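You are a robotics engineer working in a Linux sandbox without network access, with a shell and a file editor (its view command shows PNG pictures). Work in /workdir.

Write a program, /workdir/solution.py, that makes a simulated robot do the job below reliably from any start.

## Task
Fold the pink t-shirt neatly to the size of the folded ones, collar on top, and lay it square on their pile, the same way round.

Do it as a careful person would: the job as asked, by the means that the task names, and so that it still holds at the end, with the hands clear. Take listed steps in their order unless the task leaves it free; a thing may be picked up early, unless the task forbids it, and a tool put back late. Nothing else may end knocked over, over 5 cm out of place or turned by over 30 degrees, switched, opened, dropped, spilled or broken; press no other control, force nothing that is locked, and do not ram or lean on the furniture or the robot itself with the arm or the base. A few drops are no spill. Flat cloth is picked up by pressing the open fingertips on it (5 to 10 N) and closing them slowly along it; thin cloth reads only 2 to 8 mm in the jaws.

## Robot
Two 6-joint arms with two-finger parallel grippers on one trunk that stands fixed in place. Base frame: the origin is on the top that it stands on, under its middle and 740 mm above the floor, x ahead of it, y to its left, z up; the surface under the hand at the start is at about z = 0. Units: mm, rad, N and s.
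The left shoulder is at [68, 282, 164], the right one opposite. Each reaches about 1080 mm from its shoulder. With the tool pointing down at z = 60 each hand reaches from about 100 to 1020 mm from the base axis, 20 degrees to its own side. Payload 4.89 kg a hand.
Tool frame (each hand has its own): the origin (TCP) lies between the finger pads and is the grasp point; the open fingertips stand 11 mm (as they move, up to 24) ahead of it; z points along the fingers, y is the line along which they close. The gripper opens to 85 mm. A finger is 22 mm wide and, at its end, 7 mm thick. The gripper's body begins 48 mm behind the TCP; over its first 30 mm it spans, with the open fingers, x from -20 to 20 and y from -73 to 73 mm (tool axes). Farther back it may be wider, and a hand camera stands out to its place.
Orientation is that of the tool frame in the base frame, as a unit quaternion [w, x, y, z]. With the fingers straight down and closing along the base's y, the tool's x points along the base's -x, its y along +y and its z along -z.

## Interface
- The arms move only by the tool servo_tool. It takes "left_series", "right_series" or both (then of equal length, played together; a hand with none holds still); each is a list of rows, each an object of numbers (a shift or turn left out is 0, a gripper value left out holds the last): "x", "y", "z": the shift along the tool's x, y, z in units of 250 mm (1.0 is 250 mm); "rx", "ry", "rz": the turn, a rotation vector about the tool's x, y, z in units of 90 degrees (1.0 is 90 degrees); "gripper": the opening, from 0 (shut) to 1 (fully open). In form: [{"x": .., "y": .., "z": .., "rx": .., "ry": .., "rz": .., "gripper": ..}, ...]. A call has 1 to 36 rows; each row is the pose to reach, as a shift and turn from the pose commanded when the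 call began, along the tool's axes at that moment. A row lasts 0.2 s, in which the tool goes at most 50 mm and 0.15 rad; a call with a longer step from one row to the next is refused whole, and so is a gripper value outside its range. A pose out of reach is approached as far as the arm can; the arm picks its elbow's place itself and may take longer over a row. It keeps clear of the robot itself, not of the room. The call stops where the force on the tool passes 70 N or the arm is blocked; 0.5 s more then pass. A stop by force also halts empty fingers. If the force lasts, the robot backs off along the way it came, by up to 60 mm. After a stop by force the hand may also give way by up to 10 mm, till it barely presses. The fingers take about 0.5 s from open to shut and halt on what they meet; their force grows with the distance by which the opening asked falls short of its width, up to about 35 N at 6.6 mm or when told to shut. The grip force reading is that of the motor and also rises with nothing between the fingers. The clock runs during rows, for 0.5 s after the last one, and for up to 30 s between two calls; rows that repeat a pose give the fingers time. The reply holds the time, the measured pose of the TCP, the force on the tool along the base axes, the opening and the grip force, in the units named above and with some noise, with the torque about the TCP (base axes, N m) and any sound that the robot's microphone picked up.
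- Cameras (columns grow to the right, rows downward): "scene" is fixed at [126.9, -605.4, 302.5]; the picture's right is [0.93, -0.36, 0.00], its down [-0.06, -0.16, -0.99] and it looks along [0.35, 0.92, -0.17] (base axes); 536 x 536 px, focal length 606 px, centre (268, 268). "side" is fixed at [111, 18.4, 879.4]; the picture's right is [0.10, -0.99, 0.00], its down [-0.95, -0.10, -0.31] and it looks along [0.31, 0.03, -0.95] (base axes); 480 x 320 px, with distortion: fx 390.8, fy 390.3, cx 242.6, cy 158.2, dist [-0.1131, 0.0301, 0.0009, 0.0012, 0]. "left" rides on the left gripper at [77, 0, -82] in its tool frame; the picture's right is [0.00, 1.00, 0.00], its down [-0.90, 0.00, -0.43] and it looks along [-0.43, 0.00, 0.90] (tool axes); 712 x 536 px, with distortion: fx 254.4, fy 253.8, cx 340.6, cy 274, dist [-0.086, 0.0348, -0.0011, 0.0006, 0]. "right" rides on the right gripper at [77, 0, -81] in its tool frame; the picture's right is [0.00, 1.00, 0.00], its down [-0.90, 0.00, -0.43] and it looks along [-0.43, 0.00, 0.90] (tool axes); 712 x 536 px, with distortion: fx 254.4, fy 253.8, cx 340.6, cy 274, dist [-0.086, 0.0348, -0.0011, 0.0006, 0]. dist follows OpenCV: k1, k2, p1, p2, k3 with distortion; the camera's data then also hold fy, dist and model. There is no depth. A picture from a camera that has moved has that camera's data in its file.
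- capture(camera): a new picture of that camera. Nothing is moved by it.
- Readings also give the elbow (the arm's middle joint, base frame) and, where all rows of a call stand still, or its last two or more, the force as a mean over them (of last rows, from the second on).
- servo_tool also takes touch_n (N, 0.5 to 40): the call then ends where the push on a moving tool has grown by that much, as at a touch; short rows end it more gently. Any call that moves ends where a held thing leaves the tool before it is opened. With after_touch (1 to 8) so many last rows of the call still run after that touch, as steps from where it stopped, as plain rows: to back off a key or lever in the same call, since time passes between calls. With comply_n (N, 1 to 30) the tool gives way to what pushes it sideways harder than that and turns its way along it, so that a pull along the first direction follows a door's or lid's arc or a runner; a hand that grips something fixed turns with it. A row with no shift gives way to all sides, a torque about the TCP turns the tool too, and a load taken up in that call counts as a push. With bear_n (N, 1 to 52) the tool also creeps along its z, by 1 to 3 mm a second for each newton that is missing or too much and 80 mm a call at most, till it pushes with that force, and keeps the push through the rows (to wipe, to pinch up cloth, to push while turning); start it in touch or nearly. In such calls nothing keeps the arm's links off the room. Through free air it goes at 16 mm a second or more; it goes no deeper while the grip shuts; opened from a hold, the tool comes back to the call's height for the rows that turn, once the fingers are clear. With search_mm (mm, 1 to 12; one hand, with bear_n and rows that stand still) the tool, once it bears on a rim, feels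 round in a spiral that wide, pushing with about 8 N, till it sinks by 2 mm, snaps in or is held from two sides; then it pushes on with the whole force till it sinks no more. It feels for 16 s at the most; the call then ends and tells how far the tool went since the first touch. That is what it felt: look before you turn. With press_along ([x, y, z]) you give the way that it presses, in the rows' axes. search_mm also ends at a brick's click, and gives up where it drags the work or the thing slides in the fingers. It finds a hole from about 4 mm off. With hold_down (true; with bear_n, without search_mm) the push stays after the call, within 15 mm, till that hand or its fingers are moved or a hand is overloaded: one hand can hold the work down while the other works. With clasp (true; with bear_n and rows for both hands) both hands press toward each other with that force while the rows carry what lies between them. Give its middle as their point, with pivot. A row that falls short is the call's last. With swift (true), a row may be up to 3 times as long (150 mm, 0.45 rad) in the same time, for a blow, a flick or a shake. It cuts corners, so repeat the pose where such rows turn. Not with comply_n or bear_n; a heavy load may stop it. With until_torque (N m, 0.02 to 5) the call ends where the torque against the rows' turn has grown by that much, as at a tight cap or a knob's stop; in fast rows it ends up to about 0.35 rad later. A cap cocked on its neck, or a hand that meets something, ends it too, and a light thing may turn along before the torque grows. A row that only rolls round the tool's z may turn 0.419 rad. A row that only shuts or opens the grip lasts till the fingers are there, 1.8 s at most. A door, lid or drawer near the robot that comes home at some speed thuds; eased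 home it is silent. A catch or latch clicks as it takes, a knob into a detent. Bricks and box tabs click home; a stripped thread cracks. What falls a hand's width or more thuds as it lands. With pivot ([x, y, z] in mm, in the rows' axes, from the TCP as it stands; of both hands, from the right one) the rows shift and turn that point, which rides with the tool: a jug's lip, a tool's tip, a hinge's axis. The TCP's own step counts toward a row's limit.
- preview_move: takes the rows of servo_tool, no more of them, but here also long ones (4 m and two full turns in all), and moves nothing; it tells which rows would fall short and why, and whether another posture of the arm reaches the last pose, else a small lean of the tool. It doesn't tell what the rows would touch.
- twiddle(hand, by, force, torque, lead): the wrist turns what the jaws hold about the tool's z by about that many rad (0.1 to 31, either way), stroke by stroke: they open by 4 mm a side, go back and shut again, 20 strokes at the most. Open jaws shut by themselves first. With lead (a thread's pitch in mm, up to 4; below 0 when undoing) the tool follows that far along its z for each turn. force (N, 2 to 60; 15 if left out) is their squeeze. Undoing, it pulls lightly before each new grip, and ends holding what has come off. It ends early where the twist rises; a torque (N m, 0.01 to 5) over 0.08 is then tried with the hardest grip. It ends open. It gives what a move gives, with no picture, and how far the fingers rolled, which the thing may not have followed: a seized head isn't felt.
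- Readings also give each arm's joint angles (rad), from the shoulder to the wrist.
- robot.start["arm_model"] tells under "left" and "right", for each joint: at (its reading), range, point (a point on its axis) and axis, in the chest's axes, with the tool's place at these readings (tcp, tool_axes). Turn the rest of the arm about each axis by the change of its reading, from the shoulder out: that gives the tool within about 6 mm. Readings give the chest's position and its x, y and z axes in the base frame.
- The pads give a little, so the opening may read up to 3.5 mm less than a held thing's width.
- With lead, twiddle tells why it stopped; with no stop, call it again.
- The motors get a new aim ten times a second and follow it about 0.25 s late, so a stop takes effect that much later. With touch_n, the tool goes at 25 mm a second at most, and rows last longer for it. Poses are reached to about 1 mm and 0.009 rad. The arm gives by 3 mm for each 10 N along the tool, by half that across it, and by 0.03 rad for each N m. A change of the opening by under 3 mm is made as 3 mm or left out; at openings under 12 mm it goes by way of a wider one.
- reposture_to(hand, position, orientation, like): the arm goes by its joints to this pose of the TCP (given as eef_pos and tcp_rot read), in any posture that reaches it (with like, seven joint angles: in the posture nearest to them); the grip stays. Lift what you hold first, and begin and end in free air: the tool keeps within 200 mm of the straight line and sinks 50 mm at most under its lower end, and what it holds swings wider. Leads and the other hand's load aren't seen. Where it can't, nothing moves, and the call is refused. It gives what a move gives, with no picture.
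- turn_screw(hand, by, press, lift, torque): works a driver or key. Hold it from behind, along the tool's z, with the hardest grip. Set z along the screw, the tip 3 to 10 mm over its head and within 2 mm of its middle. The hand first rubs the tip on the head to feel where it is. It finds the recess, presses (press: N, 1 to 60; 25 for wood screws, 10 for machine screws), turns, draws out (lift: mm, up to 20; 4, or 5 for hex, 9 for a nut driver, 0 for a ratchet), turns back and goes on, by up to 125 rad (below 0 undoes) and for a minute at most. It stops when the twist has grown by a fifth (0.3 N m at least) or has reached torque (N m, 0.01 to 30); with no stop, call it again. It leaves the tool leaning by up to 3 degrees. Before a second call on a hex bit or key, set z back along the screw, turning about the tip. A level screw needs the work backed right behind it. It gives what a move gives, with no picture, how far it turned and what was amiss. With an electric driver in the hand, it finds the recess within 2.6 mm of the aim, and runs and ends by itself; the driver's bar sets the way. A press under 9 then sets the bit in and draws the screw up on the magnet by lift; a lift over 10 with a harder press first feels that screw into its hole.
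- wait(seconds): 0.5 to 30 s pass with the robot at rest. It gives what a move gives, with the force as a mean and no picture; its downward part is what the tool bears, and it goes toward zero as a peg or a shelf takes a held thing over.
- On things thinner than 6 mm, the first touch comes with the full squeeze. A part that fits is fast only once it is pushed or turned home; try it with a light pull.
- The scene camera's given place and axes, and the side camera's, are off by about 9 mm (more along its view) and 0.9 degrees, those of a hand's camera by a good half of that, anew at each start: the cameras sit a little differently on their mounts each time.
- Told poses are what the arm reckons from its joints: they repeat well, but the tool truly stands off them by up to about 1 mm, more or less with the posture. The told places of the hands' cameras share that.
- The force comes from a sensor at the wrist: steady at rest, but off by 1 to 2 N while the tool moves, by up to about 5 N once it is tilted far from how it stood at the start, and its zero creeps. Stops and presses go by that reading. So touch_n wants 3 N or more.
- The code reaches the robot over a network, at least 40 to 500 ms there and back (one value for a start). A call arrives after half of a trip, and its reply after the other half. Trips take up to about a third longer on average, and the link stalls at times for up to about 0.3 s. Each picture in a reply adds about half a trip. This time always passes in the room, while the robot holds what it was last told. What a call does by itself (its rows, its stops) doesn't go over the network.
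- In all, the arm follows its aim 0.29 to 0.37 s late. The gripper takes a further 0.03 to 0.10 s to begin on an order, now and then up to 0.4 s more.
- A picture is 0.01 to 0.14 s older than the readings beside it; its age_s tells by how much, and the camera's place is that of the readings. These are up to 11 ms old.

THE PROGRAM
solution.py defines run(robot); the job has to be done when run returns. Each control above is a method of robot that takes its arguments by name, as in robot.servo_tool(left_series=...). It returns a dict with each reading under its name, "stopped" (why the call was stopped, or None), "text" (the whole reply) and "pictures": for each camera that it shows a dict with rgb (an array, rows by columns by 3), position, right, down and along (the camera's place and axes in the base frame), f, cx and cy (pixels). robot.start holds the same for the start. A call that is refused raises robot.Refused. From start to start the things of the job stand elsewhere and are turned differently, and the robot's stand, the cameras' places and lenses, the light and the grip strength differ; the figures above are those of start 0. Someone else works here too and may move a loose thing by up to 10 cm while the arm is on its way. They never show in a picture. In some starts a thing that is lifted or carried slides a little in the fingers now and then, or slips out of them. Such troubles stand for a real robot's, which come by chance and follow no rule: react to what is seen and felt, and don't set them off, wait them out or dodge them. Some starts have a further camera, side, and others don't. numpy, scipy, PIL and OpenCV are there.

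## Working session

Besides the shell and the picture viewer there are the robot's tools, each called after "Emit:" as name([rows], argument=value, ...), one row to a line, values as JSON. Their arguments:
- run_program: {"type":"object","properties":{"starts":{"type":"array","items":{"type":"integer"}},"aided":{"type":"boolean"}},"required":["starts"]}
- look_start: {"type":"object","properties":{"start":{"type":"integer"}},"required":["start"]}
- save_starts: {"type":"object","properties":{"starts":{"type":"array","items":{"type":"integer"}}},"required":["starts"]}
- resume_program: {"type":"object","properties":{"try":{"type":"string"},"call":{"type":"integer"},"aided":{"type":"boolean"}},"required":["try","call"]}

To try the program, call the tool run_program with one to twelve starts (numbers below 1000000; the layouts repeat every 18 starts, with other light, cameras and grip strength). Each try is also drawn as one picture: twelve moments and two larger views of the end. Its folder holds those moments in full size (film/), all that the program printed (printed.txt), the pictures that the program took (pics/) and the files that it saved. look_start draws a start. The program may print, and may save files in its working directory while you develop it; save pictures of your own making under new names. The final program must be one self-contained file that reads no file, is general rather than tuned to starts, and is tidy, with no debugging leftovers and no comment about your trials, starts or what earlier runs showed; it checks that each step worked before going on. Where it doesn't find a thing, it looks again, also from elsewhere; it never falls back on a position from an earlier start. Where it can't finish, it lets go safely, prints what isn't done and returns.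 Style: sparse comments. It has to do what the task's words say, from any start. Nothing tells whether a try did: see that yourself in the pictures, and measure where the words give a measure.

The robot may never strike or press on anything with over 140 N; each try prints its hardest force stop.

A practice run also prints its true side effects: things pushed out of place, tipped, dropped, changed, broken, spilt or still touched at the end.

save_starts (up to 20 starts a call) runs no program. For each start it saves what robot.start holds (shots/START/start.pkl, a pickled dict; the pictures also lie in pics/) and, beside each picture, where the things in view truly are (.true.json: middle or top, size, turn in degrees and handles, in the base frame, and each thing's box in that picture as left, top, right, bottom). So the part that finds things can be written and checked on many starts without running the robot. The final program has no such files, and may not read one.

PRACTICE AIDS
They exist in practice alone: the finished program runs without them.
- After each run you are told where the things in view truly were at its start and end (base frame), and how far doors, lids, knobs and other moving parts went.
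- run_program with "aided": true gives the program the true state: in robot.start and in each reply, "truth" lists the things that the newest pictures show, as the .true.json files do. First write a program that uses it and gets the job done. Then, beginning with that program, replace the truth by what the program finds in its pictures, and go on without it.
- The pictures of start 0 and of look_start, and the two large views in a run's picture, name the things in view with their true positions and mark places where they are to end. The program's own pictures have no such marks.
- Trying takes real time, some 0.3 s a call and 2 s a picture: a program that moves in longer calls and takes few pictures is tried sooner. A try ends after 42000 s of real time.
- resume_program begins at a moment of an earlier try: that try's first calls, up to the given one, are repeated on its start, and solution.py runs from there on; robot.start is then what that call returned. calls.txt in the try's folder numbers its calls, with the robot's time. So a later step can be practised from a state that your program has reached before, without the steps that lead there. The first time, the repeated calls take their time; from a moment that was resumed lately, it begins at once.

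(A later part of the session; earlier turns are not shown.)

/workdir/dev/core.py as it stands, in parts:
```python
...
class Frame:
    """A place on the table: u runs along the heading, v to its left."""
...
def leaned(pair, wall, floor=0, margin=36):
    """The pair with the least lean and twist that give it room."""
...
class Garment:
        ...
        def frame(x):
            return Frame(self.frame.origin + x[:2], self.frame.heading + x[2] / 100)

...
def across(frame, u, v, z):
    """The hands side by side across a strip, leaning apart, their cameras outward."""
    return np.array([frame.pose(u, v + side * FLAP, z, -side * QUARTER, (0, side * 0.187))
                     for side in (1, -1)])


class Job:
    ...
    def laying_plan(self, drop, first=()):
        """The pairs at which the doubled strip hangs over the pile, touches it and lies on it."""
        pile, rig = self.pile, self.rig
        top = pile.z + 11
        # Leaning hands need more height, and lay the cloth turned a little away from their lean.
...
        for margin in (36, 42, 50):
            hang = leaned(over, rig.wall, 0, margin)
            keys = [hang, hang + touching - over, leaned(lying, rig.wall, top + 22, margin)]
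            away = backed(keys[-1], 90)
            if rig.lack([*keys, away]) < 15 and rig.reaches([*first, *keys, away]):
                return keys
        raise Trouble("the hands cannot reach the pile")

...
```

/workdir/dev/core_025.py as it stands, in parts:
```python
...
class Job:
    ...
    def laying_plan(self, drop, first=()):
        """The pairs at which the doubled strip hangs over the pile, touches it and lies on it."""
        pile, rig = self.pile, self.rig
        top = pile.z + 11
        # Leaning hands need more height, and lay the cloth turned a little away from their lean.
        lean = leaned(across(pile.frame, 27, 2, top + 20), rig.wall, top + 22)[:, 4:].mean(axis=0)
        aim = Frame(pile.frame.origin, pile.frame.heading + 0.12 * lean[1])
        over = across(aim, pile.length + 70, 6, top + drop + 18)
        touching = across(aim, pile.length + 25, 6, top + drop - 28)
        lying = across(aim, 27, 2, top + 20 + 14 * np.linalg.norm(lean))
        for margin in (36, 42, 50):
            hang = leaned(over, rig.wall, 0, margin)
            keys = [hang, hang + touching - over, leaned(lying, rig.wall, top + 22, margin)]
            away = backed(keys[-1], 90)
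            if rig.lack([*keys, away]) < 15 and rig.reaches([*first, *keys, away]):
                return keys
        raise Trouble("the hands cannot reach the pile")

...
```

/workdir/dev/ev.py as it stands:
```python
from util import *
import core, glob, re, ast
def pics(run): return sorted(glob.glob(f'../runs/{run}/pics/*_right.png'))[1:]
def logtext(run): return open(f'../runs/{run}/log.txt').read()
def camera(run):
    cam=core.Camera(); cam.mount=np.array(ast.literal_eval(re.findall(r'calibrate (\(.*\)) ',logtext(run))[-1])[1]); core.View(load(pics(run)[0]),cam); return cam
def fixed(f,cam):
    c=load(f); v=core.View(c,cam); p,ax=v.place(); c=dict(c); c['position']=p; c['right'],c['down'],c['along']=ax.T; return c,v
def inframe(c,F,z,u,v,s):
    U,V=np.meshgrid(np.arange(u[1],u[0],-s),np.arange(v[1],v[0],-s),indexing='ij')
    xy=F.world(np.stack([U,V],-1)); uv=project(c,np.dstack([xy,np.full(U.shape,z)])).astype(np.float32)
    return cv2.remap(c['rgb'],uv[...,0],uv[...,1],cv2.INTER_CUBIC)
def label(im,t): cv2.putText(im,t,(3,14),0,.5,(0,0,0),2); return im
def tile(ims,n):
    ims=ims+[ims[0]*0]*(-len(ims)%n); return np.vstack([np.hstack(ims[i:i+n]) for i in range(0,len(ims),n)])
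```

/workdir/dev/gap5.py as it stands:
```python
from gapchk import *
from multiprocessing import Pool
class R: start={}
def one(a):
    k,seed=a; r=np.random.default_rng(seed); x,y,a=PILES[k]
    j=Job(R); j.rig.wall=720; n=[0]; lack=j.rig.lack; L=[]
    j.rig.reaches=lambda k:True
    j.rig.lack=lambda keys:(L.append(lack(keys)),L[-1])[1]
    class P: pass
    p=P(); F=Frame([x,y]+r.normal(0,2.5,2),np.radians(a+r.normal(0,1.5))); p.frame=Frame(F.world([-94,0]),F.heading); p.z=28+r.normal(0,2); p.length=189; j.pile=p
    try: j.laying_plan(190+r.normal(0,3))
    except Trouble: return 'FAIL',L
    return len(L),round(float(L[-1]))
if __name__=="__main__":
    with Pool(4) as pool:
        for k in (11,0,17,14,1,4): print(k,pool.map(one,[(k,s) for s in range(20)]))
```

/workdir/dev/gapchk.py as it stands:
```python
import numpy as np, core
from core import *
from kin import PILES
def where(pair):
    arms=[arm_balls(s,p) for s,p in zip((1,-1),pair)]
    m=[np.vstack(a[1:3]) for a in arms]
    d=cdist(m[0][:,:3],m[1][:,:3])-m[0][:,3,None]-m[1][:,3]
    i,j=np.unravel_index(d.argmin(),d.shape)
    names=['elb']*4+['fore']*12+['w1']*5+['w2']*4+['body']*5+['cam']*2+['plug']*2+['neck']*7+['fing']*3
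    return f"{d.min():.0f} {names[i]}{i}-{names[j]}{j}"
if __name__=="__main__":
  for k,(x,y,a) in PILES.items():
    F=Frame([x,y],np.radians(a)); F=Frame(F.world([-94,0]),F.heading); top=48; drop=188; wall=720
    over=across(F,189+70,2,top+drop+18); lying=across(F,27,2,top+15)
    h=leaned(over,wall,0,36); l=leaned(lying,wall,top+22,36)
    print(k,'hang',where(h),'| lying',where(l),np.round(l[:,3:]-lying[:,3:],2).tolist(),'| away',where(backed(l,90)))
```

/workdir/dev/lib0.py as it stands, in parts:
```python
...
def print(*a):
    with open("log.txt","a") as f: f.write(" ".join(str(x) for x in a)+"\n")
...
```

Emit:
run_program(starts=[534017,245,263,281,299,248,235,234,249,239,236,238], aided=true)

```text
start 534017: the program ran to its end; ended at 144 s after 61 calls; force stops 0; side effects: child tee is still touched; picture: runs/025_start534017/film.png
truly, at the start (base frame, mm): pink t-shirt middle [449.0, 14.0, 2.0], its own corners (two of the hem, then the upper outer ends) [[251.0, 174.0, 2.0], [237.0, -127.0, 2.0], [539.0, -221.0, 3.0], [560.0, 239.0, 3.0]], the middle of its top edge [629.0, 6.0, 2.0], 100% lying open; folded t-shirt middle [282.0, -391.0, 30.0], turned -55.0 degrees; folded t-shirt middle [289.0, -396.0, 10.0], turned -58.0 degrees
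truly, at the end (base frame, mm): pink t-shirt middle [254.0, -396.0, 53.0], its own corners (two of the hem, then the upper outer ends) [[262.0, -279.0, 32.0], [338.0, -383.0, 56.0], [289.0, -354.0, 47.0], [284.0, -369.0, 46.0]], the middle of its top edge [337.0, -330.0, 42.0], 31% lying open; folded t-shirt middle [282.0, -391.0, 30.0], turned -55.0 degrees; folded t-shirt middle [289.0, -396.0, 10.0], turned -58.0 degrees
Done: edges within 18 mm and size within 17 mm of the pile's

start 245: the program ran to its end; ended at 133 s after 61 calls; force stops 0; side effects: none; picture: runs/025_start245/film.png
truly, at the start (base frame, mm): pink t-shirt middle [449.0, 14.0, 2.0], its own corners (two of the hem, then the upper outer ends) [[251.0, 174.0, 2.0], [237.0, -127.0, 2.0], [539.0, -221.0, 3.0], [560.0, 239.0, 3.0]], the middle of its top edge [629.0, 6.0, 2.0], 100% lying open; folded t-shirt middle [282.0, -391.0, 30.0], turned -55.0 degrees
truly, at the end (base frame, mm): pink t-shirt middle [270.0, -394.0, 54.0], its own corners (two of the hem, then the upper outer ends) [[303.0, -287.0, 46.0], [370.0, -380.0, 51.0], [275.0, -335.0, 54.0], [312.0, -401.0, 51.0]], the middle of its top edge [350.0, -335.0, 42.0], 28% lying open; folded t-shirt middle [282.0, -391.0, 30.0], turned -55.0 degrees; folded t-shirt middle [289.0, -396.0, 10.0], turned -58.0 degrees
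Done: edges within 13 mm and size within 10 mm of the pile's

start 263: the program ran to its end; ended at 118 s after 61 calls; force stops 0; side effects: none; picture: runs/025_start263/film.png
truly, at the start (base frame, mm): pink t-shirt middle [449.0, 14.0, 2.0], its own corners (two of the hem, then the upper outer ends) [[251.0, 174.0, 2.0], [237.0, -127.0, 2.0], [539.0, -221.0, 3.0], [560.0, 239.0, 3.0]], the middle of its top edge [629.0, 6.0, 2.0], 100% lying open
truly, at the end (base frame, mm): pink t-shirt middle [274.0, -396.0, 54.0], its own corners (two of the hem, then the upper outer ends) [[313.0, -296.0, 47.0], [372.0, -384.0, 54.0], [295.0, -344.0, 50.0], [316.0, -375.0, 46.0]], the middle of its top edge [353.0, -341.0, 42.0], 29% lying open; folded t-shirt middle [282.0, -391.0, 30.0], turned -55.0 degrees; folded t-shirt middle [289.0, -396.0, 10.0], turned -58.0 degrees
Done: edges within 8 mm and size within 13 mm of the pile's

start 281: the program ran to its end; ended at 124 s after 61 calls; force stops 0; side effects: none; picture: runs/025_start281/film.png
truly, at the start (base frame, mm): pink t-shirt middle [449.0, 14.0, 2.0], its own corners (two of the hem, then the upper outer ends) [[251.0, 174.0, 2.0], [237.0, -127.0, 2.0], [539.0, -221.0, 3.0], [560.0, 239.0, 3.0]], the middle of its top edge [629.0, 6.0, 2.0], 100% lying open; folded t-shirt middle [282.0, -391.0, 30.0], turned -55.0 degrees; folded t-shirt middle [289.0, -396.0, 10.0], turned -58.0 degrees
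truly, at the end (base frame, mm): pink t-shirt middle [266.0, -395.0, 54.0], its own corners (two of the hem, then the upper outer ends) [[297.0, -302.0, 48.0], [370.0, -384.0, 53.0], [276.0, -334.0, 60.0], [299.0, -379.0, 47.0]], the middle of its top edge [342.0, -325.0, 42.0], 29% lying open; folded t-shirt middle [282.0, -391.0, 30.0], turned -55.0 degrees; folded t-shirt middle [289.0, -396.0, 10.0], turned -58.0 degrees
Done: edges within 15 mm and size within 15 mm of the pile's

start 299: the program ran to its end; ended at 122 s after 61 calls; force stops 0; side effects: none; picture: runs/025_start299/film.png
truly, at the start (base frame, mm): pink t-shirt middle [449.0, 14.0, 2.0], its own corners (two of the hem, then the upper outer ends) [[251.0, 174.0, 2.0], [237.0, -127.0, 2.0], [539.0, -221.0, 3.0], [560.0, 239.0, 3.0]], the middle of its top edge [629.0, 6.0, 2.0], 100% lying open
truly, at the end (base frame, mm): pink t-shirt middle [271.0, -396.0, 53.0], its own corners (two of the hem, then the upper outer ends) [[308.0, -303.0, 46.0], [364.0, -381.0, 50.0], [302.0, -349.0, 51.0], [309.0, -392.0, 48.0]], the middle of its top edge [359.0, -344.0, 42.0], 29% lying open; folded t-shirt middle [282.0, -391.0, 30.0], turned -55.0 degrees; folded t-shirt middle [289.0, -396.0, 10.0], turned -58.0 degrees
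Done: edges within 12 mm and size within 22 mm of the pile's

start 248: the program ran to its end; ended at 126 s after 61 calls; force stops 0; side effects: none; picture: runs/025_start248/film.png
truly, at the start (base frame, mm): pink t-shirt middle [414.0, 55.0, 2.0], its own corners (two of the hem, then the upper outer ends) [[162.0, 89.0, 2.0], [306.0, -175.0, 2.0], [613.0, -98.0, 3.0], [393.0, 306.0, 3.0]], the middle of its top edge [572.0, 142.0, 2.0], 100% lying open; folded t-shirt middle [264.0, -293.0, 30.0], turned -84.0 degrees; folded t-shirt middle [271.0, -296.0, 10.0], turned -86.0 degrees
truly, at the end (base frame, mm): pink t-shirt middle [254.0, -292.0, 54.0], its own corners (two of the hem, then the upper outer ends) [[339.0, -224.0, 47.0], [349.0, -332.0, 51.0], [297.0, -246.0, 56.0], [291.0, -309.0, 46.0]], the middle of its top edge [351.0, -274.0, 42.0], 28% lying open; folded t-shirt middle [264.0, -293.0, 30.0], turned -84.0 degrees; folded t-shirt middle [271.0, -296.0, 10.0], turned -86.0 degrees
Done: edges within 7 mm and size within 8 mm of the pile's

start 235: the program ran to its end; ended at 127 s after 62 calls; force stops 0; side effects: none; picture: runs/025_start235/film.png
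truly, at the start (base frame, mm): pink t-shirt middle [388.0, 73.0, 2.0], its own corners (two of the hem, then the upper outer ends) [[144.0, 142.0, 2.0], [249.0, -140.0, 3.0], [563.0, -108.0, 3.0], [403.0, 323.0, 3.0]], the middle of its top edge [557.0, 135.0, 2.0], 100% lying open; folded t-shirt middle [266.0, -321.0, 30.0], turned -106.0 degrees; folded t-shirt middle [267.0, -330.0, 10.0], turned -108.0 degrees
truly, at the end (base frame, mm): pink t-shirt middle [252.0, -317.0, 54.0], its own corners (two of the hem, then the upper outer ends) [[349.0, -308.0, 46.0], [321.0, -395.0, 47.0], [301.0, -297.0, 63.0], [277.0, -337.0, 45.0]], the middle of its top edge [345.0, -343.0, 42.0], 28% lying open; folded t-shirt middle [266.0, -321.0, 30.0], turned -106.0 degrees; folded t-shirt middle [267.0, -330.0, 10.0], turned -108.0 degrees
Done: edges within 15 mm and size within 16 mm of the pile's

start 234: the program ran to its end; ended at 118 s after 61 calls; force stops 0; side effects: none; picture: runs/025_start234/film.png
truly, at the start (base frame, mm): pink t-shirt middle [378.0, 42.0, 2.0], its own corners (two of the hem, then the upper outer ends) [[150.0, 155.0, 2.0], [201.0, -141.0, 2.0], [516.0, -168.0, 3.0], [438.0, 286.0, 3.0]], the middle of its top edge [555.0, 72.0, 2.0], 100% lying open; folded t-shirt middle [280.0, -343.0, 30.0], turned -86.0 degrees; folded t-shirt middle [287.0, -348.0, 10.0], turned -88.0 degrees
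truly, at the end (base frame, mm): pink t-shirt middle [265.0, -344.0, 54.0], its own corners (two of the hem, then the upper outer ends) [[351.0, -277.0, 46.0], [353.0, -374.0, 53.0], [315.0, -310.0, 49.0], [300.0, -368.0, 51.0]], the middle of its top edge [362.0, -330.0, 42.0], 29% lying open; folded t-shirt middle [280.0, -343.0, 30.0], turned -86.0 degrees; folded t-shirt middle [287.0, -348.0, 10.0], turned -88.0 degrees
Done: edges within 9 mm and size within 13 mm of the pile's

start 249: the program ran to its end; ended at 124 s after 62 calls; force stops 0; side effects: none; picture: runs/025_start249/film.png
truly, at the start (base frame, mm): pink t-shirt middle [347.0, 38.0, 2.0], its own corners (two of the hem, then the upper outer ends) [[141.0, 188.0, 2.0], [142.0, -113.0, 2.0], [448.0, -192.0, 3.0], [447.0, 268.0, 3.0]], the middle of its top edge [527.0, 39.0, 2.0], 100% lying open; folded t-shirt middle [310.0, -401.0, 30.0], turned -90.0 degrees; folded t-shirt middle [316.0, -407.0, 10.0], turned -92.0 degrees
truly, at the end (base frame, mm): pink t-shirt middle [297.0, -397.0, 53.0], its own corners (two of the hem, then the upper outer ends) [[389.0, -333.0, 46.0], [394.0, -444.0, 52.0], [331.0, -347.0, 54.0], [342.0, -413.0, 46.0]], the middle of its top edge [398.0, -395.0, 43.0], 28% lying open; folded t-shirt middle [310.0, -401.0, 30.0], turned -90.0 degrees; folded t-shirt middle [316.0, -407.0, 10.0], turned -92.0 degrees
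Done: edges within 10 mm and size within 11 mm of the pile's

start 239: the program ran to its end; ended at 115 s after 62 calls; force stops 0; side effects: none; picture: runs/025_start239/film.png
truly, at the start (base frame, mm): pink t-shirt middle [423.0, 42.0, 2.0], its own corners (two of the hem, then the upper outer ends) [[218.0, 192.0, 2.0], [218.0, -109.0, 2.0], [524.0, -188.0, 3.0], [523.0, 272.0, 3.0]], the middle of its top edge [603.0, 42.0, 2.0], 100% lying open; folded t-shirt middle [472.0, -341.0, 30.0], turned -103.0 degrees; folded t-shirt middle [474.0, -349.0, 10.0], turned -105.0 degrees
truly, at the end (base frame, mm): pink t-shirt middle [470.0, -340.0, 53.0], its own corners (two of the hem, then the upper outer ends) [[572.0, -325.0, 51.0], [551.0, -411.0, 52.0], [514.0, -308.0, 55.0], [519.0, -365.0, 50.0]], the middle of its top edge [565.0, -362.0, 54.0], 29% lying open; folded t-shirt middle [472.0, -341.0, 30.0], turned -103.0 degrees; folded t-shirt middle [474.0, -349.0, 10.0], turned -105.0 degrees
Done: edges within 10 mm and size within 11 mm of the pile's

start 236: the program ran to its end; ended at 126 s after 62 calls; force stops 0; side effects: none; picture: runs/025_start236/film.png
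truly, at the start (base frame, mm): pink t-shirt middle [366.0, 58.0, 2.0], its own corners (two of the hem, then the upper outer ends) [[140.0, 176.0, 2.0], [186.0, -122.0, 2.0], [500.0, -154.0, 3.0], [431.0, 300.0, 3.0]], the middle of its top edge [544.0, 85.0, 2.0], 100% lying open; folded t-shirt middle [402.0, -329.0, 30.0], turned -96.0 degrees; folded t-shirt middle [406.0, -337.0, 10.0], turned -99.0 degrees
truly, at the end (base frame, mm): pink t-shirt middle [395.0, -328.0, 53.0], its own corners (two of the hem, then the upper outer ends) [[493.0, -296.0, 51.0], [480.0, -391.0, 51.0], [438.0, -291.0, 54.0], [444.0, -347.0, 47.0]], the middle of its top edge [493.0, -342.0, 49.0], 28% lying open; folded t-shirt middle [402.0, -329.0, 30.0], turned -96.0 degrees; folded t-shirt middle [406.0, -337.0, 10.0], turned -99.0 degrees
Done: edges within 10 mm and size within 13 mm of the pile's

start 238: the program ran to its end; ended at 115 s after 62 calls; force stops 0; side effects: none; picture: runs/025_start238/film.png
truly, at the start (base frame, mm): pink t-shirt middle [426.0, 107.0, 2.0], its own corners (two of the hem, then the upper outer ends) [[197.0, 218.0, 2.0], [251.0, -78.0, 2.0], [566.0, -101.0, 3.0], [483.0, 351.0, 3.0]], the middle of its top edge [603.0, 139.0, 2.0], 100% lying open; folded t-shirt middle [196.0, -200.0, 30.0], turned -53.0 degrees; folded t-shirt middle [203.0, -206.0, 10.0], turned -56.0 degrees
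truly, at the end (base frame, mm): pink t-shirt middle [189.0, -207.0, 53.0], its own corners (two of the hem, then the upper outer ends) [[229.0, -100.0, 49.0], [294.0, -195.0, 52.0], [193.0, -149.0, 55.0], [237.0, -207.0, 46.0]], the middle of its top edge [267.0, -148.0, 45.0], 29% lying open; folded t-shirt middle [203.0, -206.0, 10.0], turned -56.0 degrees; folded t-shirt middle [196.0, -200.0, 30.0], turned -53.0 degrees
Done: edges within 11 mm and size within 18 mm of the pile's
```

```bash
cd /workdir/dev; cp core.py ../solution.py; python res2.py 025 -2; for f in ../runs/025_*/log.txt; do echo $(echo $f | grep -o "start[0-9]*") $(grep -o "variant.*" $f) $(grep find_pile $f | grep -o "'z.*}") $(grep -c preview $f) $(grep -B1 "servo_tool 8 " $f | grep "servo_tool" | tail -2 | head -1 | cut -d' ' -f10-); done
```

```text
234 True 12 u -101 95 v -92 94 L 196 W 186 out (5, 10) fill 0.78 turn -0.4
235 True 12 u -112 96 v -94 87 L 208 W 181 out (10, 3) fill 0.76 turn -1.5
236 True 12 u -95 102 v -91 95 L 197 W 186 out (7, 9) fill 0.77 turn 1.3
238 True 12 u -99 101 v -100 91 L 201 W 191 out (9, 11) fill 0.77 turn -0.9
239 True 12 u -91 106 v -87 97 L 197 W 183 out (5, 6) fill 0.79 turn 2.5
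245 True 12 u -97 99 v -84 97 L 196 W 181 out (0, 10) fill 0.78 turn 1.7
248 True 12 u -99 103 v -88 90 L 202 W 178 out (4, 6) fill 0.78 turn 0.5
249 True 12 u -100 100 v -84 98 L 201 W 182 out (4, 14) fill 0.77 turn 2.2
263 True 12 u -96 98 v -95 89 L 194 W 184 out (7, 5) fill 0.77 turn -2.4
281 True 12 u -106 100 v -85 102 L 206 W 187 out (3, 15) fill 0.74 turn 5.2
299 True 12 u -97 101 v -100 92 L 198 W 192 out (8, 7) fill 0.75 turn -4.3
534017 True 12 u -118 94 v -83 109 L 212 W 191 out (2, 10) fill 0.74 turn 3.8
start234 variant 0 L0_e10 'z': 28.0} 0 ([214, -292, 85], [0, -3, 0], 6.4, 25) ([223, -381, 90], [0, 1, 2], 6.4, 32)
start235 variant 1 L1_e10 'z': 28.0} 0 ([213, -251, 88], [0, -1, -1], 7.5, 12) ([200, -338, 88], [1, 1, 0], 7.5, 13)
start236 variant 2 L2_e10 'z': 28.0} 0 ([340, -276, 84], [0, 0, 1], 7.8, 10) ([330, -365, 84], [0, 0, 1], 7.0, 17)
start238 variant 4 L4_e10 'z': 28.0} 0 ([111, -197, 88], [0, -1, 0], 20.0, 0) ([163, -271, 88], [2, 0, 0], 20.0, 0)
start239 variant 5 L5_e10 'z': 28.0} 0 ([419, -281, 84], [1, 0, 0], 7.4, 8) ([399, -370, 84], [1, 0, 0], 7.4, 27)
start245 variant 11 L11_e4 'z': 30.0} 0 ([204, -377, 80], [1, 0, 3], 6.7, 24) ([260, -446, 84], [1, 1, 2], 7.7, 6)
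start248 variant 14 L14_e10 'z': 27.0} 0 ([191, -243, 85], [3, -2, -1], 8.1, 7) ([204, -332, 88], [1, 1, 1], 8.1, 9)
start249 variant 15 L15_e10 'z': 30.0} 0 ([250, -348, 90], [1, 0, 0], 7.1, 13) ([256, -435, 90], [0, 0, 0], 7.1, 15)
start263 variant 11 L11_e4 'z': 29.0} 0 ([205, -377, 79], [0, -4, 3], 6.7, 10) ([259, -446, 83], [0, 2, 3], 7.7, 6)
start281 variant 11 L11_e10 'z': 27.0} 0 ([202, -376, 83], [4, -2, -1], 6.5, 28) ([260, -444, 86], [-2, 1, 0], 6.8, 20)
start299 variant 11 L11_e4 'z': 27.0} 0 ([206, -378, 77], [2, 3, -1], 7.2, 14) ([260, -448, 82], [2, 0, 0], 7.6, 9)
start534017 variant 11 L11_e15 'z': 29.0} 0 ([201, -378, 91], [3, 3, 2], 6.8, 16) ([259, -443, 92], [1, 0, 1], 6.4, 20)
```

View /workdir/view/a.png

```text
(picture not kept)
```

View /workdir/runs/025_start534017/film.png

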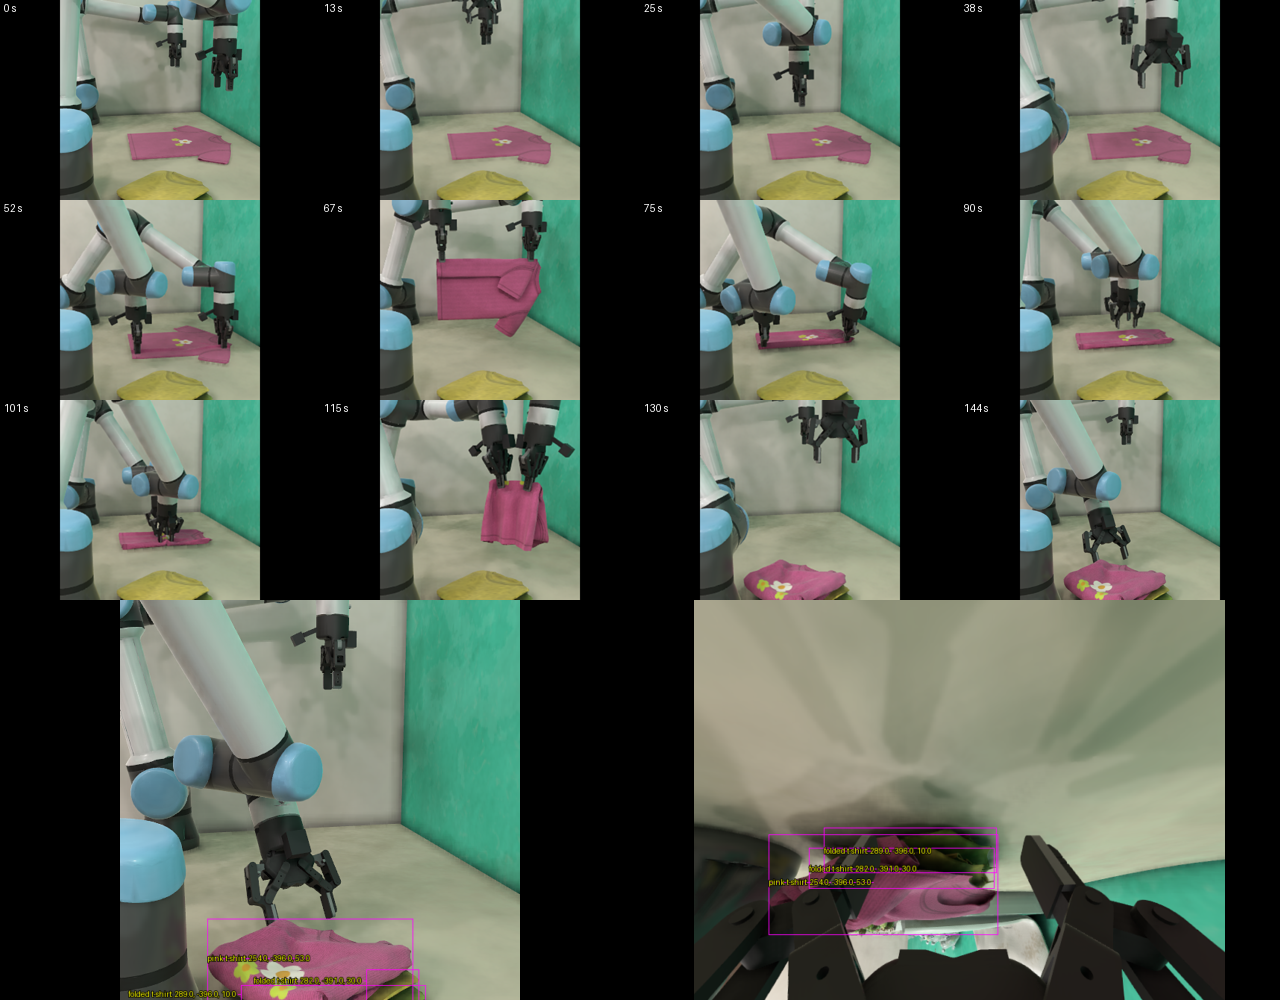

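```bash
cd /workdir/dev; cp core.py core_025.py; python - <<'E'
s=open('core.py').read()
def rep(a,b):
    global s
    assert s.count(a)==1,(s.count(a),a)
    s=s.replace(a,b)
rep("""        lean = leaned(across(pile.frame, 27, 2, top + 20), rig.wall, top + 22)[:, 4:].mean(axis=0)
        aim = Frame(pile.frame.origin, pile.frame.heading + 0.12 * lean[1])
""","""        lean = leaned(across(pile.frame, 28, 2, top + 20), rig.wall, top + 22)[:, 4:].mean(axis=0)
        aim = Frame(pile.frame.origin, pile.frame.heading + 0.08 * lean[1])
        tilt = np.linalg.norm(lean)
""")
rep("lying = across(aim, 27, 2, top + 20 + 14 * np.linalg.norm(lean))","lying = across(aim, 28 + 15 * tilt, 2, top + 20 + 12 * tilt)")
rep("pile.length + 70, 6,","pile.length + 70, 5,")
rep("pile.length + 25, 6,","pile.length + 25, 5,")
open('core.py','w').write(s)
E
cp core.py ../solution.py; sed -n '/def laying_plan/,/cannot reach/p' core.py; OMP_NUM_THREADS=1 python gap5.py | cut -c1-180; python -c "
import random; random.seed(23)
L=[11,11,11,1,1,0,14,15,4,17,7,13]
print([18*random.randrange(20,55000)+k for k in L])
L=[2,3,5,6,8,9,10,12,16,11,1,17]
print([18*random.randrange(20,55000)+k for k in L])"
```

```text
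    def laying_plan(self, drop, first=()):
        """The pairs at which the doubled strip hangs over the pile, touches it and lies on it."""
        pile, rig = self.pile, self.rig
        top = pile.z + 11
        # Leaning hands need more height, and lay the cloth turned a little away from their lean.
        lean = leaned(across(pile.frame, 28, 2, top + 20), rig.wall, top + 22)[:, 4:].mean(axis=0)
        aim = Frame(pile.frame.origin, pile.frame.heading + 0.08 * lean[1])
        tilt = np.linalg.norm(lean)
        over = across(aim, pile.length + 70, 5, top + drop + 18)
        touching = across(aim, pile.length + 25, 5, top + drop - 28)
        lying = across(aim, 28 + 15 * tilt, 2, top + 20 + 12 * tilt)
        for margin in (36, 42, 50):
            hang = leaned(over, rig.wall, 0, margin)
            keys = [hang, hang + touching - over, leaned(lying, rig.wall, top + 22, margin)]
            away = backed(keys[-1], 90)
            if rig.lack([*keys, away]) < 15 and rig.reaches([*first, *keys, away]):
                return keys
        raise Trouble("the hands cannot reach the pile")
11 [(1, 8), (1, 7), (1, 7), (1, 9), (1, 9), (1, 8), (1, 2), (1, 7), (1, 7), (1, 5), (1, 7), (1, 7), (1, 7), (1, 8), (1, 5), (1, 8), (1, 8), (1, 6), (1, 8), (1, 7)]
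0 [(1, 0), (1, 0), (1, 0), (1, 0), (1, 0), (1, 0), (1, 0), (1, 1), (1, 0), (1, 0), (1, 0), (1, 0), (1, 0), (1, 0), (1, 0), (1, 0), (1, 0), (1, 0), (1, 0), (1, 0)]
17 [(1, 7), (1, 9), (1, 9), (1, 8), (1, 7), (1, 10), (1, 5), (1, 10), (1, 4), (1, 2), (1, 5), (1, 12), (1, 7), (1, 8), (1, 10), (1, 13), (1, 9), (1, 10), (1, 9), (1, 7)]
14 [(1, 0), (1, 0), (1, 0), (1, 0), (1, 0), (1, 0), (1, 0), (1, 0), (1, 0), (1, 0), (1, 0), (1, 0), (1, 0), (1, 0), (1, 0), (1, 0), (1, 0), (1, 0), (1, 0), (1, 0)]
1 [(1, 0), (1, 4), (1, 0), (1, 1), (1, 0), (1, 4), (1, 6), (1, 4), (1, 4), (1, 4), (1, 4), (1, 0), (1, 2), (1, 2), (1, 0), (1, 3), (1, 2), (1, 4), (1, 0), (1, 0)]
4 [(1, 0), (1, 0), (1, 0), (1, 0), (1, 0), (1, 2), (1, 0), (1, 0), (1, 0), (1, 0), (1, 0), (1, 0), (1, 1), (1, 0), (1, 1), (1, 1), (1, 0), (1, 0), (1, 0), (1, 0)]
[919757, 342353, 979049, 98911, 20503, 698742, 362210, 500235, 447664, 625679, 422773, 154075]
[856730, 226839, 315779, 524796, 16964, 261117, 731926, 537150, 29590, 125291, 101539, 837935]
```

Emit:
run_program(starts=[919757,342353,979049,98911,20503,698742,362210,500235,447664,625679,422773,154075])

```text
start 919757: the program ran to its end; ended at 114 s after 56 calls; force stops 0; side effects: none; picture: runs/026_start919757/film.png
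truly, at the start (base frame, mm): pink t-shirt middle [449.0, 14.0, 2.0], its own corners (two of the hem, then the upper outer ends) [[251.0, 174.0, 2.0], [237.0, -127.0, 2.0], [539.0, -221.0, 3.0], [560.0, 239.0, 3.0]], the middle of its top edge [629.0, 6.0, 2.0], 100% lying open; folded t-shirt middle [282.0, -391.0, 30.0], turned -55.0 degrees; folded t-shirt middle [289.0, -396.0, 10.0], turned -58.0 degrees
truly, at the end (base frame, mm): pink t-shirt middle [281.0, -394.0, 54.0], its own corners (two of the hem, then the upper outer ends) [[320.0, -293.0, 50.0], [397.0, -388.0, 52.0], [282.0, -336.0, 56.0], [327.0, -397.0, 53.0]], the middle of its top edge [363.0, -337.0, 44.0], 28% lying open; folded t-shirt middle [282.0, -391.0, 30.0], turned -55.0 degrees; folded t-shirt middle [289.0, -396.0, 10.0], turned -58.0 degrees
Done: edges within 11 mm and size within 7 mm of the pile's

start 342353: the simulator could not run this start; take another

start 979049: the program ran to its end; ended at 113 s after 56 calls; force stops 0; side effects: none; picture: runs/026_start979049/film.png
truly, at the start (base frame, mm): pink t-shirt middle [449.0, 14.0, 2.0], its own corners (two of the hem, then the upper outer ends) [[251.0, 174.0, 2.0], [237.0, -127.0, 2.0], [539.0, -221.0, 3.0], [560.0, 239.0, 3.0]], the middle of its top edge [629.0, 6.0, 2.0], 100% lying open
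truly, at the end (base frame, mm): pink t-shirt middle [277.0, -392.0, 54.0], its own corners (two of the hem, then the upper outer ends) [[321.0, -288.0, 44.0], [378.0, -383.0, 54.0], [291.0, -336.0, 60.0], [292.0, -358.0, 48.0]], the middle of its top edge [358.0, -333.0, 42.0], 29% lying open; folded t-shirt middle [282.0, -391.0, 30.0], turned -55.0 degrees; folded t-shirt middle [289.0, -396.0, 10.0], turned -58.0 degrees
Done: edges within 9 mm and size within 8 mm of the pile's

start 98911: the program ran to its end; ended at 116 s after 56 calls; force stops 0; side effects: none; picture: runs/026_start98911/film.png
truly, at the start (base frame, mm): pink t-shirt middle [388.0, 73.0, 2.0], its own corners (two of the hem, then the upper outer ends) [[144.0, 142.0, 2.0], [249.0, -140.0, 3.0], [563.0, -108.0, 3.0], [403.0, 323.0, 3.0]], the middle of its top edge [557.0, 135.0, 2.0], 100% lying open
truly, at the end (base frame, mm): pink t-shirt middle [263.0, -321.0, 54.0], its own corners (two of the hem, then the upper outer ends) [[371.0, -286.0, 47.0], [337.0, -393.0, 51.0], [311.0, -300.0, 52.0], [304.0, -349.0, 46.0]], the middle of its top edge [357.0, -351.0, 44.0], 29% lying open; folded t-shirt middle [266.0, -321.0, 30.0], turned -106.0 degrees; folded t-shirt middle [267.0, -330.0, 10.0], turned -108.0 degrees
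Done: edges within 11 mm and size within 14 mm of the pile's

start 20503: the program ran to its end; ended at 115 s after 56 calls; force stops 0; side effects: none; picture: runs/026_start20503/film.png
truly, at the start (base frame, mm): pink t-shirt middle [388.0, 73.0, 2.0], its own corners (two of the hem, then the upper outer ends) [[144.0, 142.0, 2.0], [249.0, -140.0, 3.0], [563.0, -108.0, 3.0], [403.0, 323.0, 3.0]], the middle of its top edge [557.0, 135.0, 2.0], 100% lying open; folded t-shirt middle [266.0, -321.0, 30.0], turned -106.0 degrees; folded t-shirt middle [267.0, -330.0, 10.0], turned -108.0 degrees
truly, at the end (base frame, mm): pink t-shirt middle [262.0, -324.0, 54.0], its own corners (two of the hem, then the upper outer ends) [[373.0, -300.0, 47.0], [329.0, -406.0, 48.0], [312.0, -292.0, 56.0], [294.0, -355.0, 48.0]], the middle of its top edge [357.0, -354.0, 44.0], 29% lying open; folded t-shirt middle [266.0, -321.0, 30.0], turned -106.0 degrees; folded t-shirt middle [267.0, -330.0, 10.0], turned -108.0 degrees
Done: edges within 14 mm and size within 18 mm of the pile's

start 698742: the program ran to its end; ended at 114 s after 56 calls; force stops 0; side effects: none; picture: runs/026_start698742/film.png
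truly, at the start (base frame, mm): pink t-shirt middle [378.0, 42.0, 2.0], its own corners (two of the hem, then the upper outer ends) [[150.0, 155.0, 2.0], [201.0, -141.0, 2.0], [516.0, -168.0, 3.0], [438.0, 286.0, 3.0]], the middle of its top edge [555.0, 72.0, 2.0], 100% lying open; folded t-shirt middle [280.0, -343.0, 30.0], turned -86.0 degrees; folded t-shirt middle [287.0, -348.0, 10.0], turned -88.0 degrees
truly, at the end (base frame, mm): pink t-shirt middle [277.0, -341.0, 55.0], its own corners (two of the hem, then the upper outer ends) [[356.0, -272.0, 49.0], [364.0, -374.0, 52.0], [327.0, -323.0, 53.0], [326.0, -319.0, 47.0]], the middle of its top edge [377.0, -333.0, 42.0], 29% lying open; folded t-shirt middle [280.0, -343.0, 30.0], turned -86.0 degrees; folded t-shirt middle [287.0, -348.0, 10.0], turned -88.0 degrees
Done: edges within 11 mm and size within 9 mm of the pile's

start 362210: the program ran to its end; ended at 122 s after 56 calls; force stops 0; side effects: none; picture: runs/026_start362210/film.png
truly, at the start (base frame, mm): pink t-shirt middle [414.0, 55.0, 2.0], its own corners (two of the hem, then the upper outer ends) [[162.0, 89.0, 2.0], [306.0, -175.0, 2.0], [613.0, -98.0, 3.0], [393.0, 306.0, 3.0]], the middle of its top edge [572.0, 142.0, 2.0], 100% lying open; folded t-shirt middle [264.0, -293.0, 30.0], turned -84.0 degrees; folded t-shirt middle [271.0, -296.0, 10.0], turned -86.0 degrees
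truly, at the end (base frame, mm): pink t-shirt middle [258.0, -294.0, 55.0], its own corners (two of the hem, then the upper outer ends) [[340.0, -245.0, 49.0], [343.0, -317.0, 50.0], [297.0, -251.0, 61.0], [302.0, -314.0, 58.0]], the middle of its top edge [354.0, -286.0, 44.0], 28% lying open; folded t-shirt middle [264.0, -293.0, 30.0], turned -84.0 degrees; folded t-shirt middle [271.0, -296.0, 10.0], turned -86.0 degrees
Done: edges within 9 mm and size within 7 mm of the pile's

start 500235: the program ran to its end; ended at 108 s after 56 calls; force stops 0; side effects: none; picture: runs/026_start500235/film.png
truly, at the start (base frame, mm): pink t-shirt middle [347.0, 38.0, 2.0], its own corners (two of the hem, then the upper outer ends) [[141.0, 188.0, 2.0], [142.0, -113.0, 2.0], [448.0, -192.0, 3.0], [447.0, 268.0, 3.0]], the middle of its top edge [527.0, 39.0, 2.0], 100% lying open; folded t-shirt middle [310.0, -401.0, 30.0], turned -90.0 degrees; folded t-shirt middle [316.0, -407.0, 10.0], turned -92.0 degrees
truly, at the end (base frame, mm): pink t-shirt middle [309.0, -399.0, 54.0], its own corners (two of the hem, then the upper outer ends) [[401.0, -336.0, 46.0], [391.0, -432.0, 48.0], [348.0, -358.0, 55.0], [346.0, -419.0, 53.0]], the middle of its top edge [410.0, -396.0, 40.0], 28% lying open; folded t-shirt middle [310.0, -401.0, 30.0], turned -90.0 degrees; folded t-shirt middle [316.0, -407.0, 10.0], turned -92.0 degrees
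Done: edges within 14 mm and size within 6 mm of the pile's

start 447664: the program ran to its end; ended at 123 s after 57 calls; force stops 0; side effects: none; picture: runs/026_start447664/film.png
truly, at the start (base frame, mm): pink t-shirt middle [426.0, 107.0, 2.0], its own corners (two of the hem, then the upper outer ends) [[197.0, 218.0, 2.0], [251.0, -78.0, 2.0], [566.0, -101.0, 3.0], [483.0, 351.0, 3.0]], the middle of its top edge [603.0, 139.0, 2.0], 100% lying open
truly, at the end (base frame, mm): pink t-shirt middle [194.0, -201.0, 54.0], its own corners (two of the hem, then the upper outer ends) [[242.0, -101.0, 46.0], [290.0, -179.0, 52.0], [199.0, -141.0, 55.0], [241.0, -191.0, 53.0]], the middle of its top edge [272.0, -143.0, 46.0], 28% lying open; folded t-shirt middle [196.0, -200.0, 30.0], turned -53.0 degrees; folded t-shirt middle [203.0, -206.0, 10.0], turned -56.0 degrees
Done: edges within 12 mm and size within 8 mm of the pile's

start 625679: the program ran to its end; ended at 132 s after 56 calls; force stops 0; side effects: none; picture: runs/026_start625679/film.png
truly, at the start (base frame, mm): pink t-shirt middle [369.0, 83.0, 2.0], its own corners (two of the hem, then the upper outer ends) [[160.0, 229.0, 2.0], [168.0, -72.0, 3.0], [475.0, -144.0, 3.0], [464.0, 316.0, 3.0]], the middle of its top edge [549.0, 88.0, 2.0], 100% lying open; folded t-shirt middle [382.0, -413.0, 30.0], turned -54.0 degrees; folded t-shirt middle [389.0, -419.0, 10.0], turned -57.0 degrees
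truly, at the end (base frame, mm): pink t-shirt middle [379.0, -413.0, 55.0], its own corners (two of the hem, then the upper outer ends) [[414.0, -303.0, 42.0], [473.0, -404.0, 50.0], [404.0, -355.0, 61.0], [404.0, -391.0, 51.0]], the middle of its top edge [454.0, -354.0, 42.0], 29% lying open; folded t-shirt middle [382.0, -414.0, 30.0], turned -54.0 degrees; folded t-shirt middle [389.0, -419.0, 10.0], turned -57.0 degrees
Done: edges within 7 mm and size within 12 mm of the pile's

start 422773: the program ran to its end; ended at 108 s after 56 calls; force stops 0; side effects: none; picture: runs/026_start422773/film.png
truly, at the start (base frame, mm): pink t-shirt middle [421.0, 142.0, 2.0], its own corners (two of the hem, then the upper outer ends) [[257.0, 337.0, 2.0], [186.0, 44.0, 3.0], [464.0, -106.0, 3.0], [573.0, 342.0, 3.0]], the middle of its top edge [596.0, 99.0, 2.0], 100% lying open
truly, at the end (base frame, mm): pink t-shirt middle [248.0, -271.0, 55.0], its own corners (two of the hem, then the upper outer ends) [[339.0, -237.0, 47.0], [319.0, -350.0, 51.0], [294.0, -248.0, 66.0], [289.0, -275.0, 50.0]], the middle of its top edge [344.0, -283.0, 42.0], 28% lying open; folded t-shirt middle [251.0, -269.0, 30.0], turned -95.0 degrees; folded t-shirt middle [255.0, -277.0, 10.0], turned -97.0 degrees
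Done: edges within 12 mm and size within 9 mm of the pile's

start 154075: the program ran to its end; ended at 127 s after 56 calls; force stops 0; side effects: none; picture: runs/026_start154075/film.png
truly, at the start (base frame, mm): pink t-shirt middle [315.0, 98.0, 2.0], its own corners (two of the hem, then the upper outer ends) [[162.0, 300.0, 2.0], [77.0, 11.0, 2.0], [347.0, -152.0, 3.0], [477.0, 290.0, 3.0]], the middle of its top edge [488.0, 47.0, 2.0], 100% lying open; folded t-shirt middle [258.0, -242.0, 30.0], turned -112.0 degrees
truly, at the end (base frame, mm): pink t-shirt middle [254.0, -242.0, 54.0], its own corners (two of the hem, then the upper outer ends) [[356.0, -242.0, 48.0], [316.0, -315.0, 56.0], [308.0, -223.0, 55.0], [283.0, -272.0, 54.0]], the middle of its top edge [345.0, -279.0, 44.0], 29% lying open; folded t-shirt middle [258.0, -242.0, 30.0], turned -112.0 degrees; folded t-shirt middle [258.0, -251.0, 10.0], turned -114.0 degrees
Done: edges within 13 mm and size within 12 mm of the pile's
```

```bash
cd /workdir/dev; cp core.py core_026.py; python res2.py 026
```

```text
20503 True 11 u -99 112 v -99 89 L 211 W 187 out (7, 8) fill 0.74 turn -1.8
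98911 True 11 u -94 109 v -93 95 L 203 W 188 out (6, 12) fill 0.76 turn -0.4
154075 True 11 u -96 111 v -90 84 L 207 W 174 out (3, 4) fill 0.78 turn -1.7
362210 True 11 u -97 104 v -90 85 L 200 W 175 out (3, 5) fill 0.79 turn 0.1
422773 True 11 u -94 106 v -101 82 L 199 W 183 out (11, 2) fill 0.77 turn -2.4
447664 True 11 u -91 108 v -92 90 L 199 W 181 out (3, 5) fill 0.81 turn 0.7
500235 True 11 u -87 110 v -85 94 L 196 W 178 out (1, 10) fill 0.78 turn 1.5
625679 True 11 u -91 99 v -92 93 L 190 W 186 out (8, 6) fill 0.76 turn 0.6
698742 True 11 u -94 108 v -89 93 L 202 W 182 out (2, 8) fill 0.78 turn 2.2
919757 True 11 u -87 107 v -91 90 L 194 W 181 out (1, 9) fill 0.78 turn 0.8
979049 True 11 u -95 104 v -92 89 L 199 W 181 out (5, 4) fill 0.78 turn -1.5
```

View /workdir/view/a.png

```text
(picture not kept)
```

```bash
cd /workdir/dev; cmp core.py ../solution.py && echo same; ls ../runs/026_start342353 ../runs/026_start342353/pics | tr '\n' ' '; echo; tail -5 ../runs/026_start342353/calls.txt 2>&1; cat ../runs/026_start342353/printed.txt 2>&1 | tail -5
```

```text
same
../runs/026_start342353: pics printed.txt solution.py  ../runs/026_start342353/pics: 000_left.json 000_left.png 000_right.json 000_right.png 000_scene.json 000_scene.png 000_side.json 000_side.png 004_right.json 004_right.png 007_right.json 007_right.png 012_right.json 012_right.png 015_right.json 015_right.png 019_right.json 019_right.png 023_right.json 023_right.png 027_right.json 027_right.png 046_right.json 046_right.png 053_right.json 053_right.png 
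tail: cannot open '../runs/026_start342353/calls.txt' for reading: No such file or directory
```

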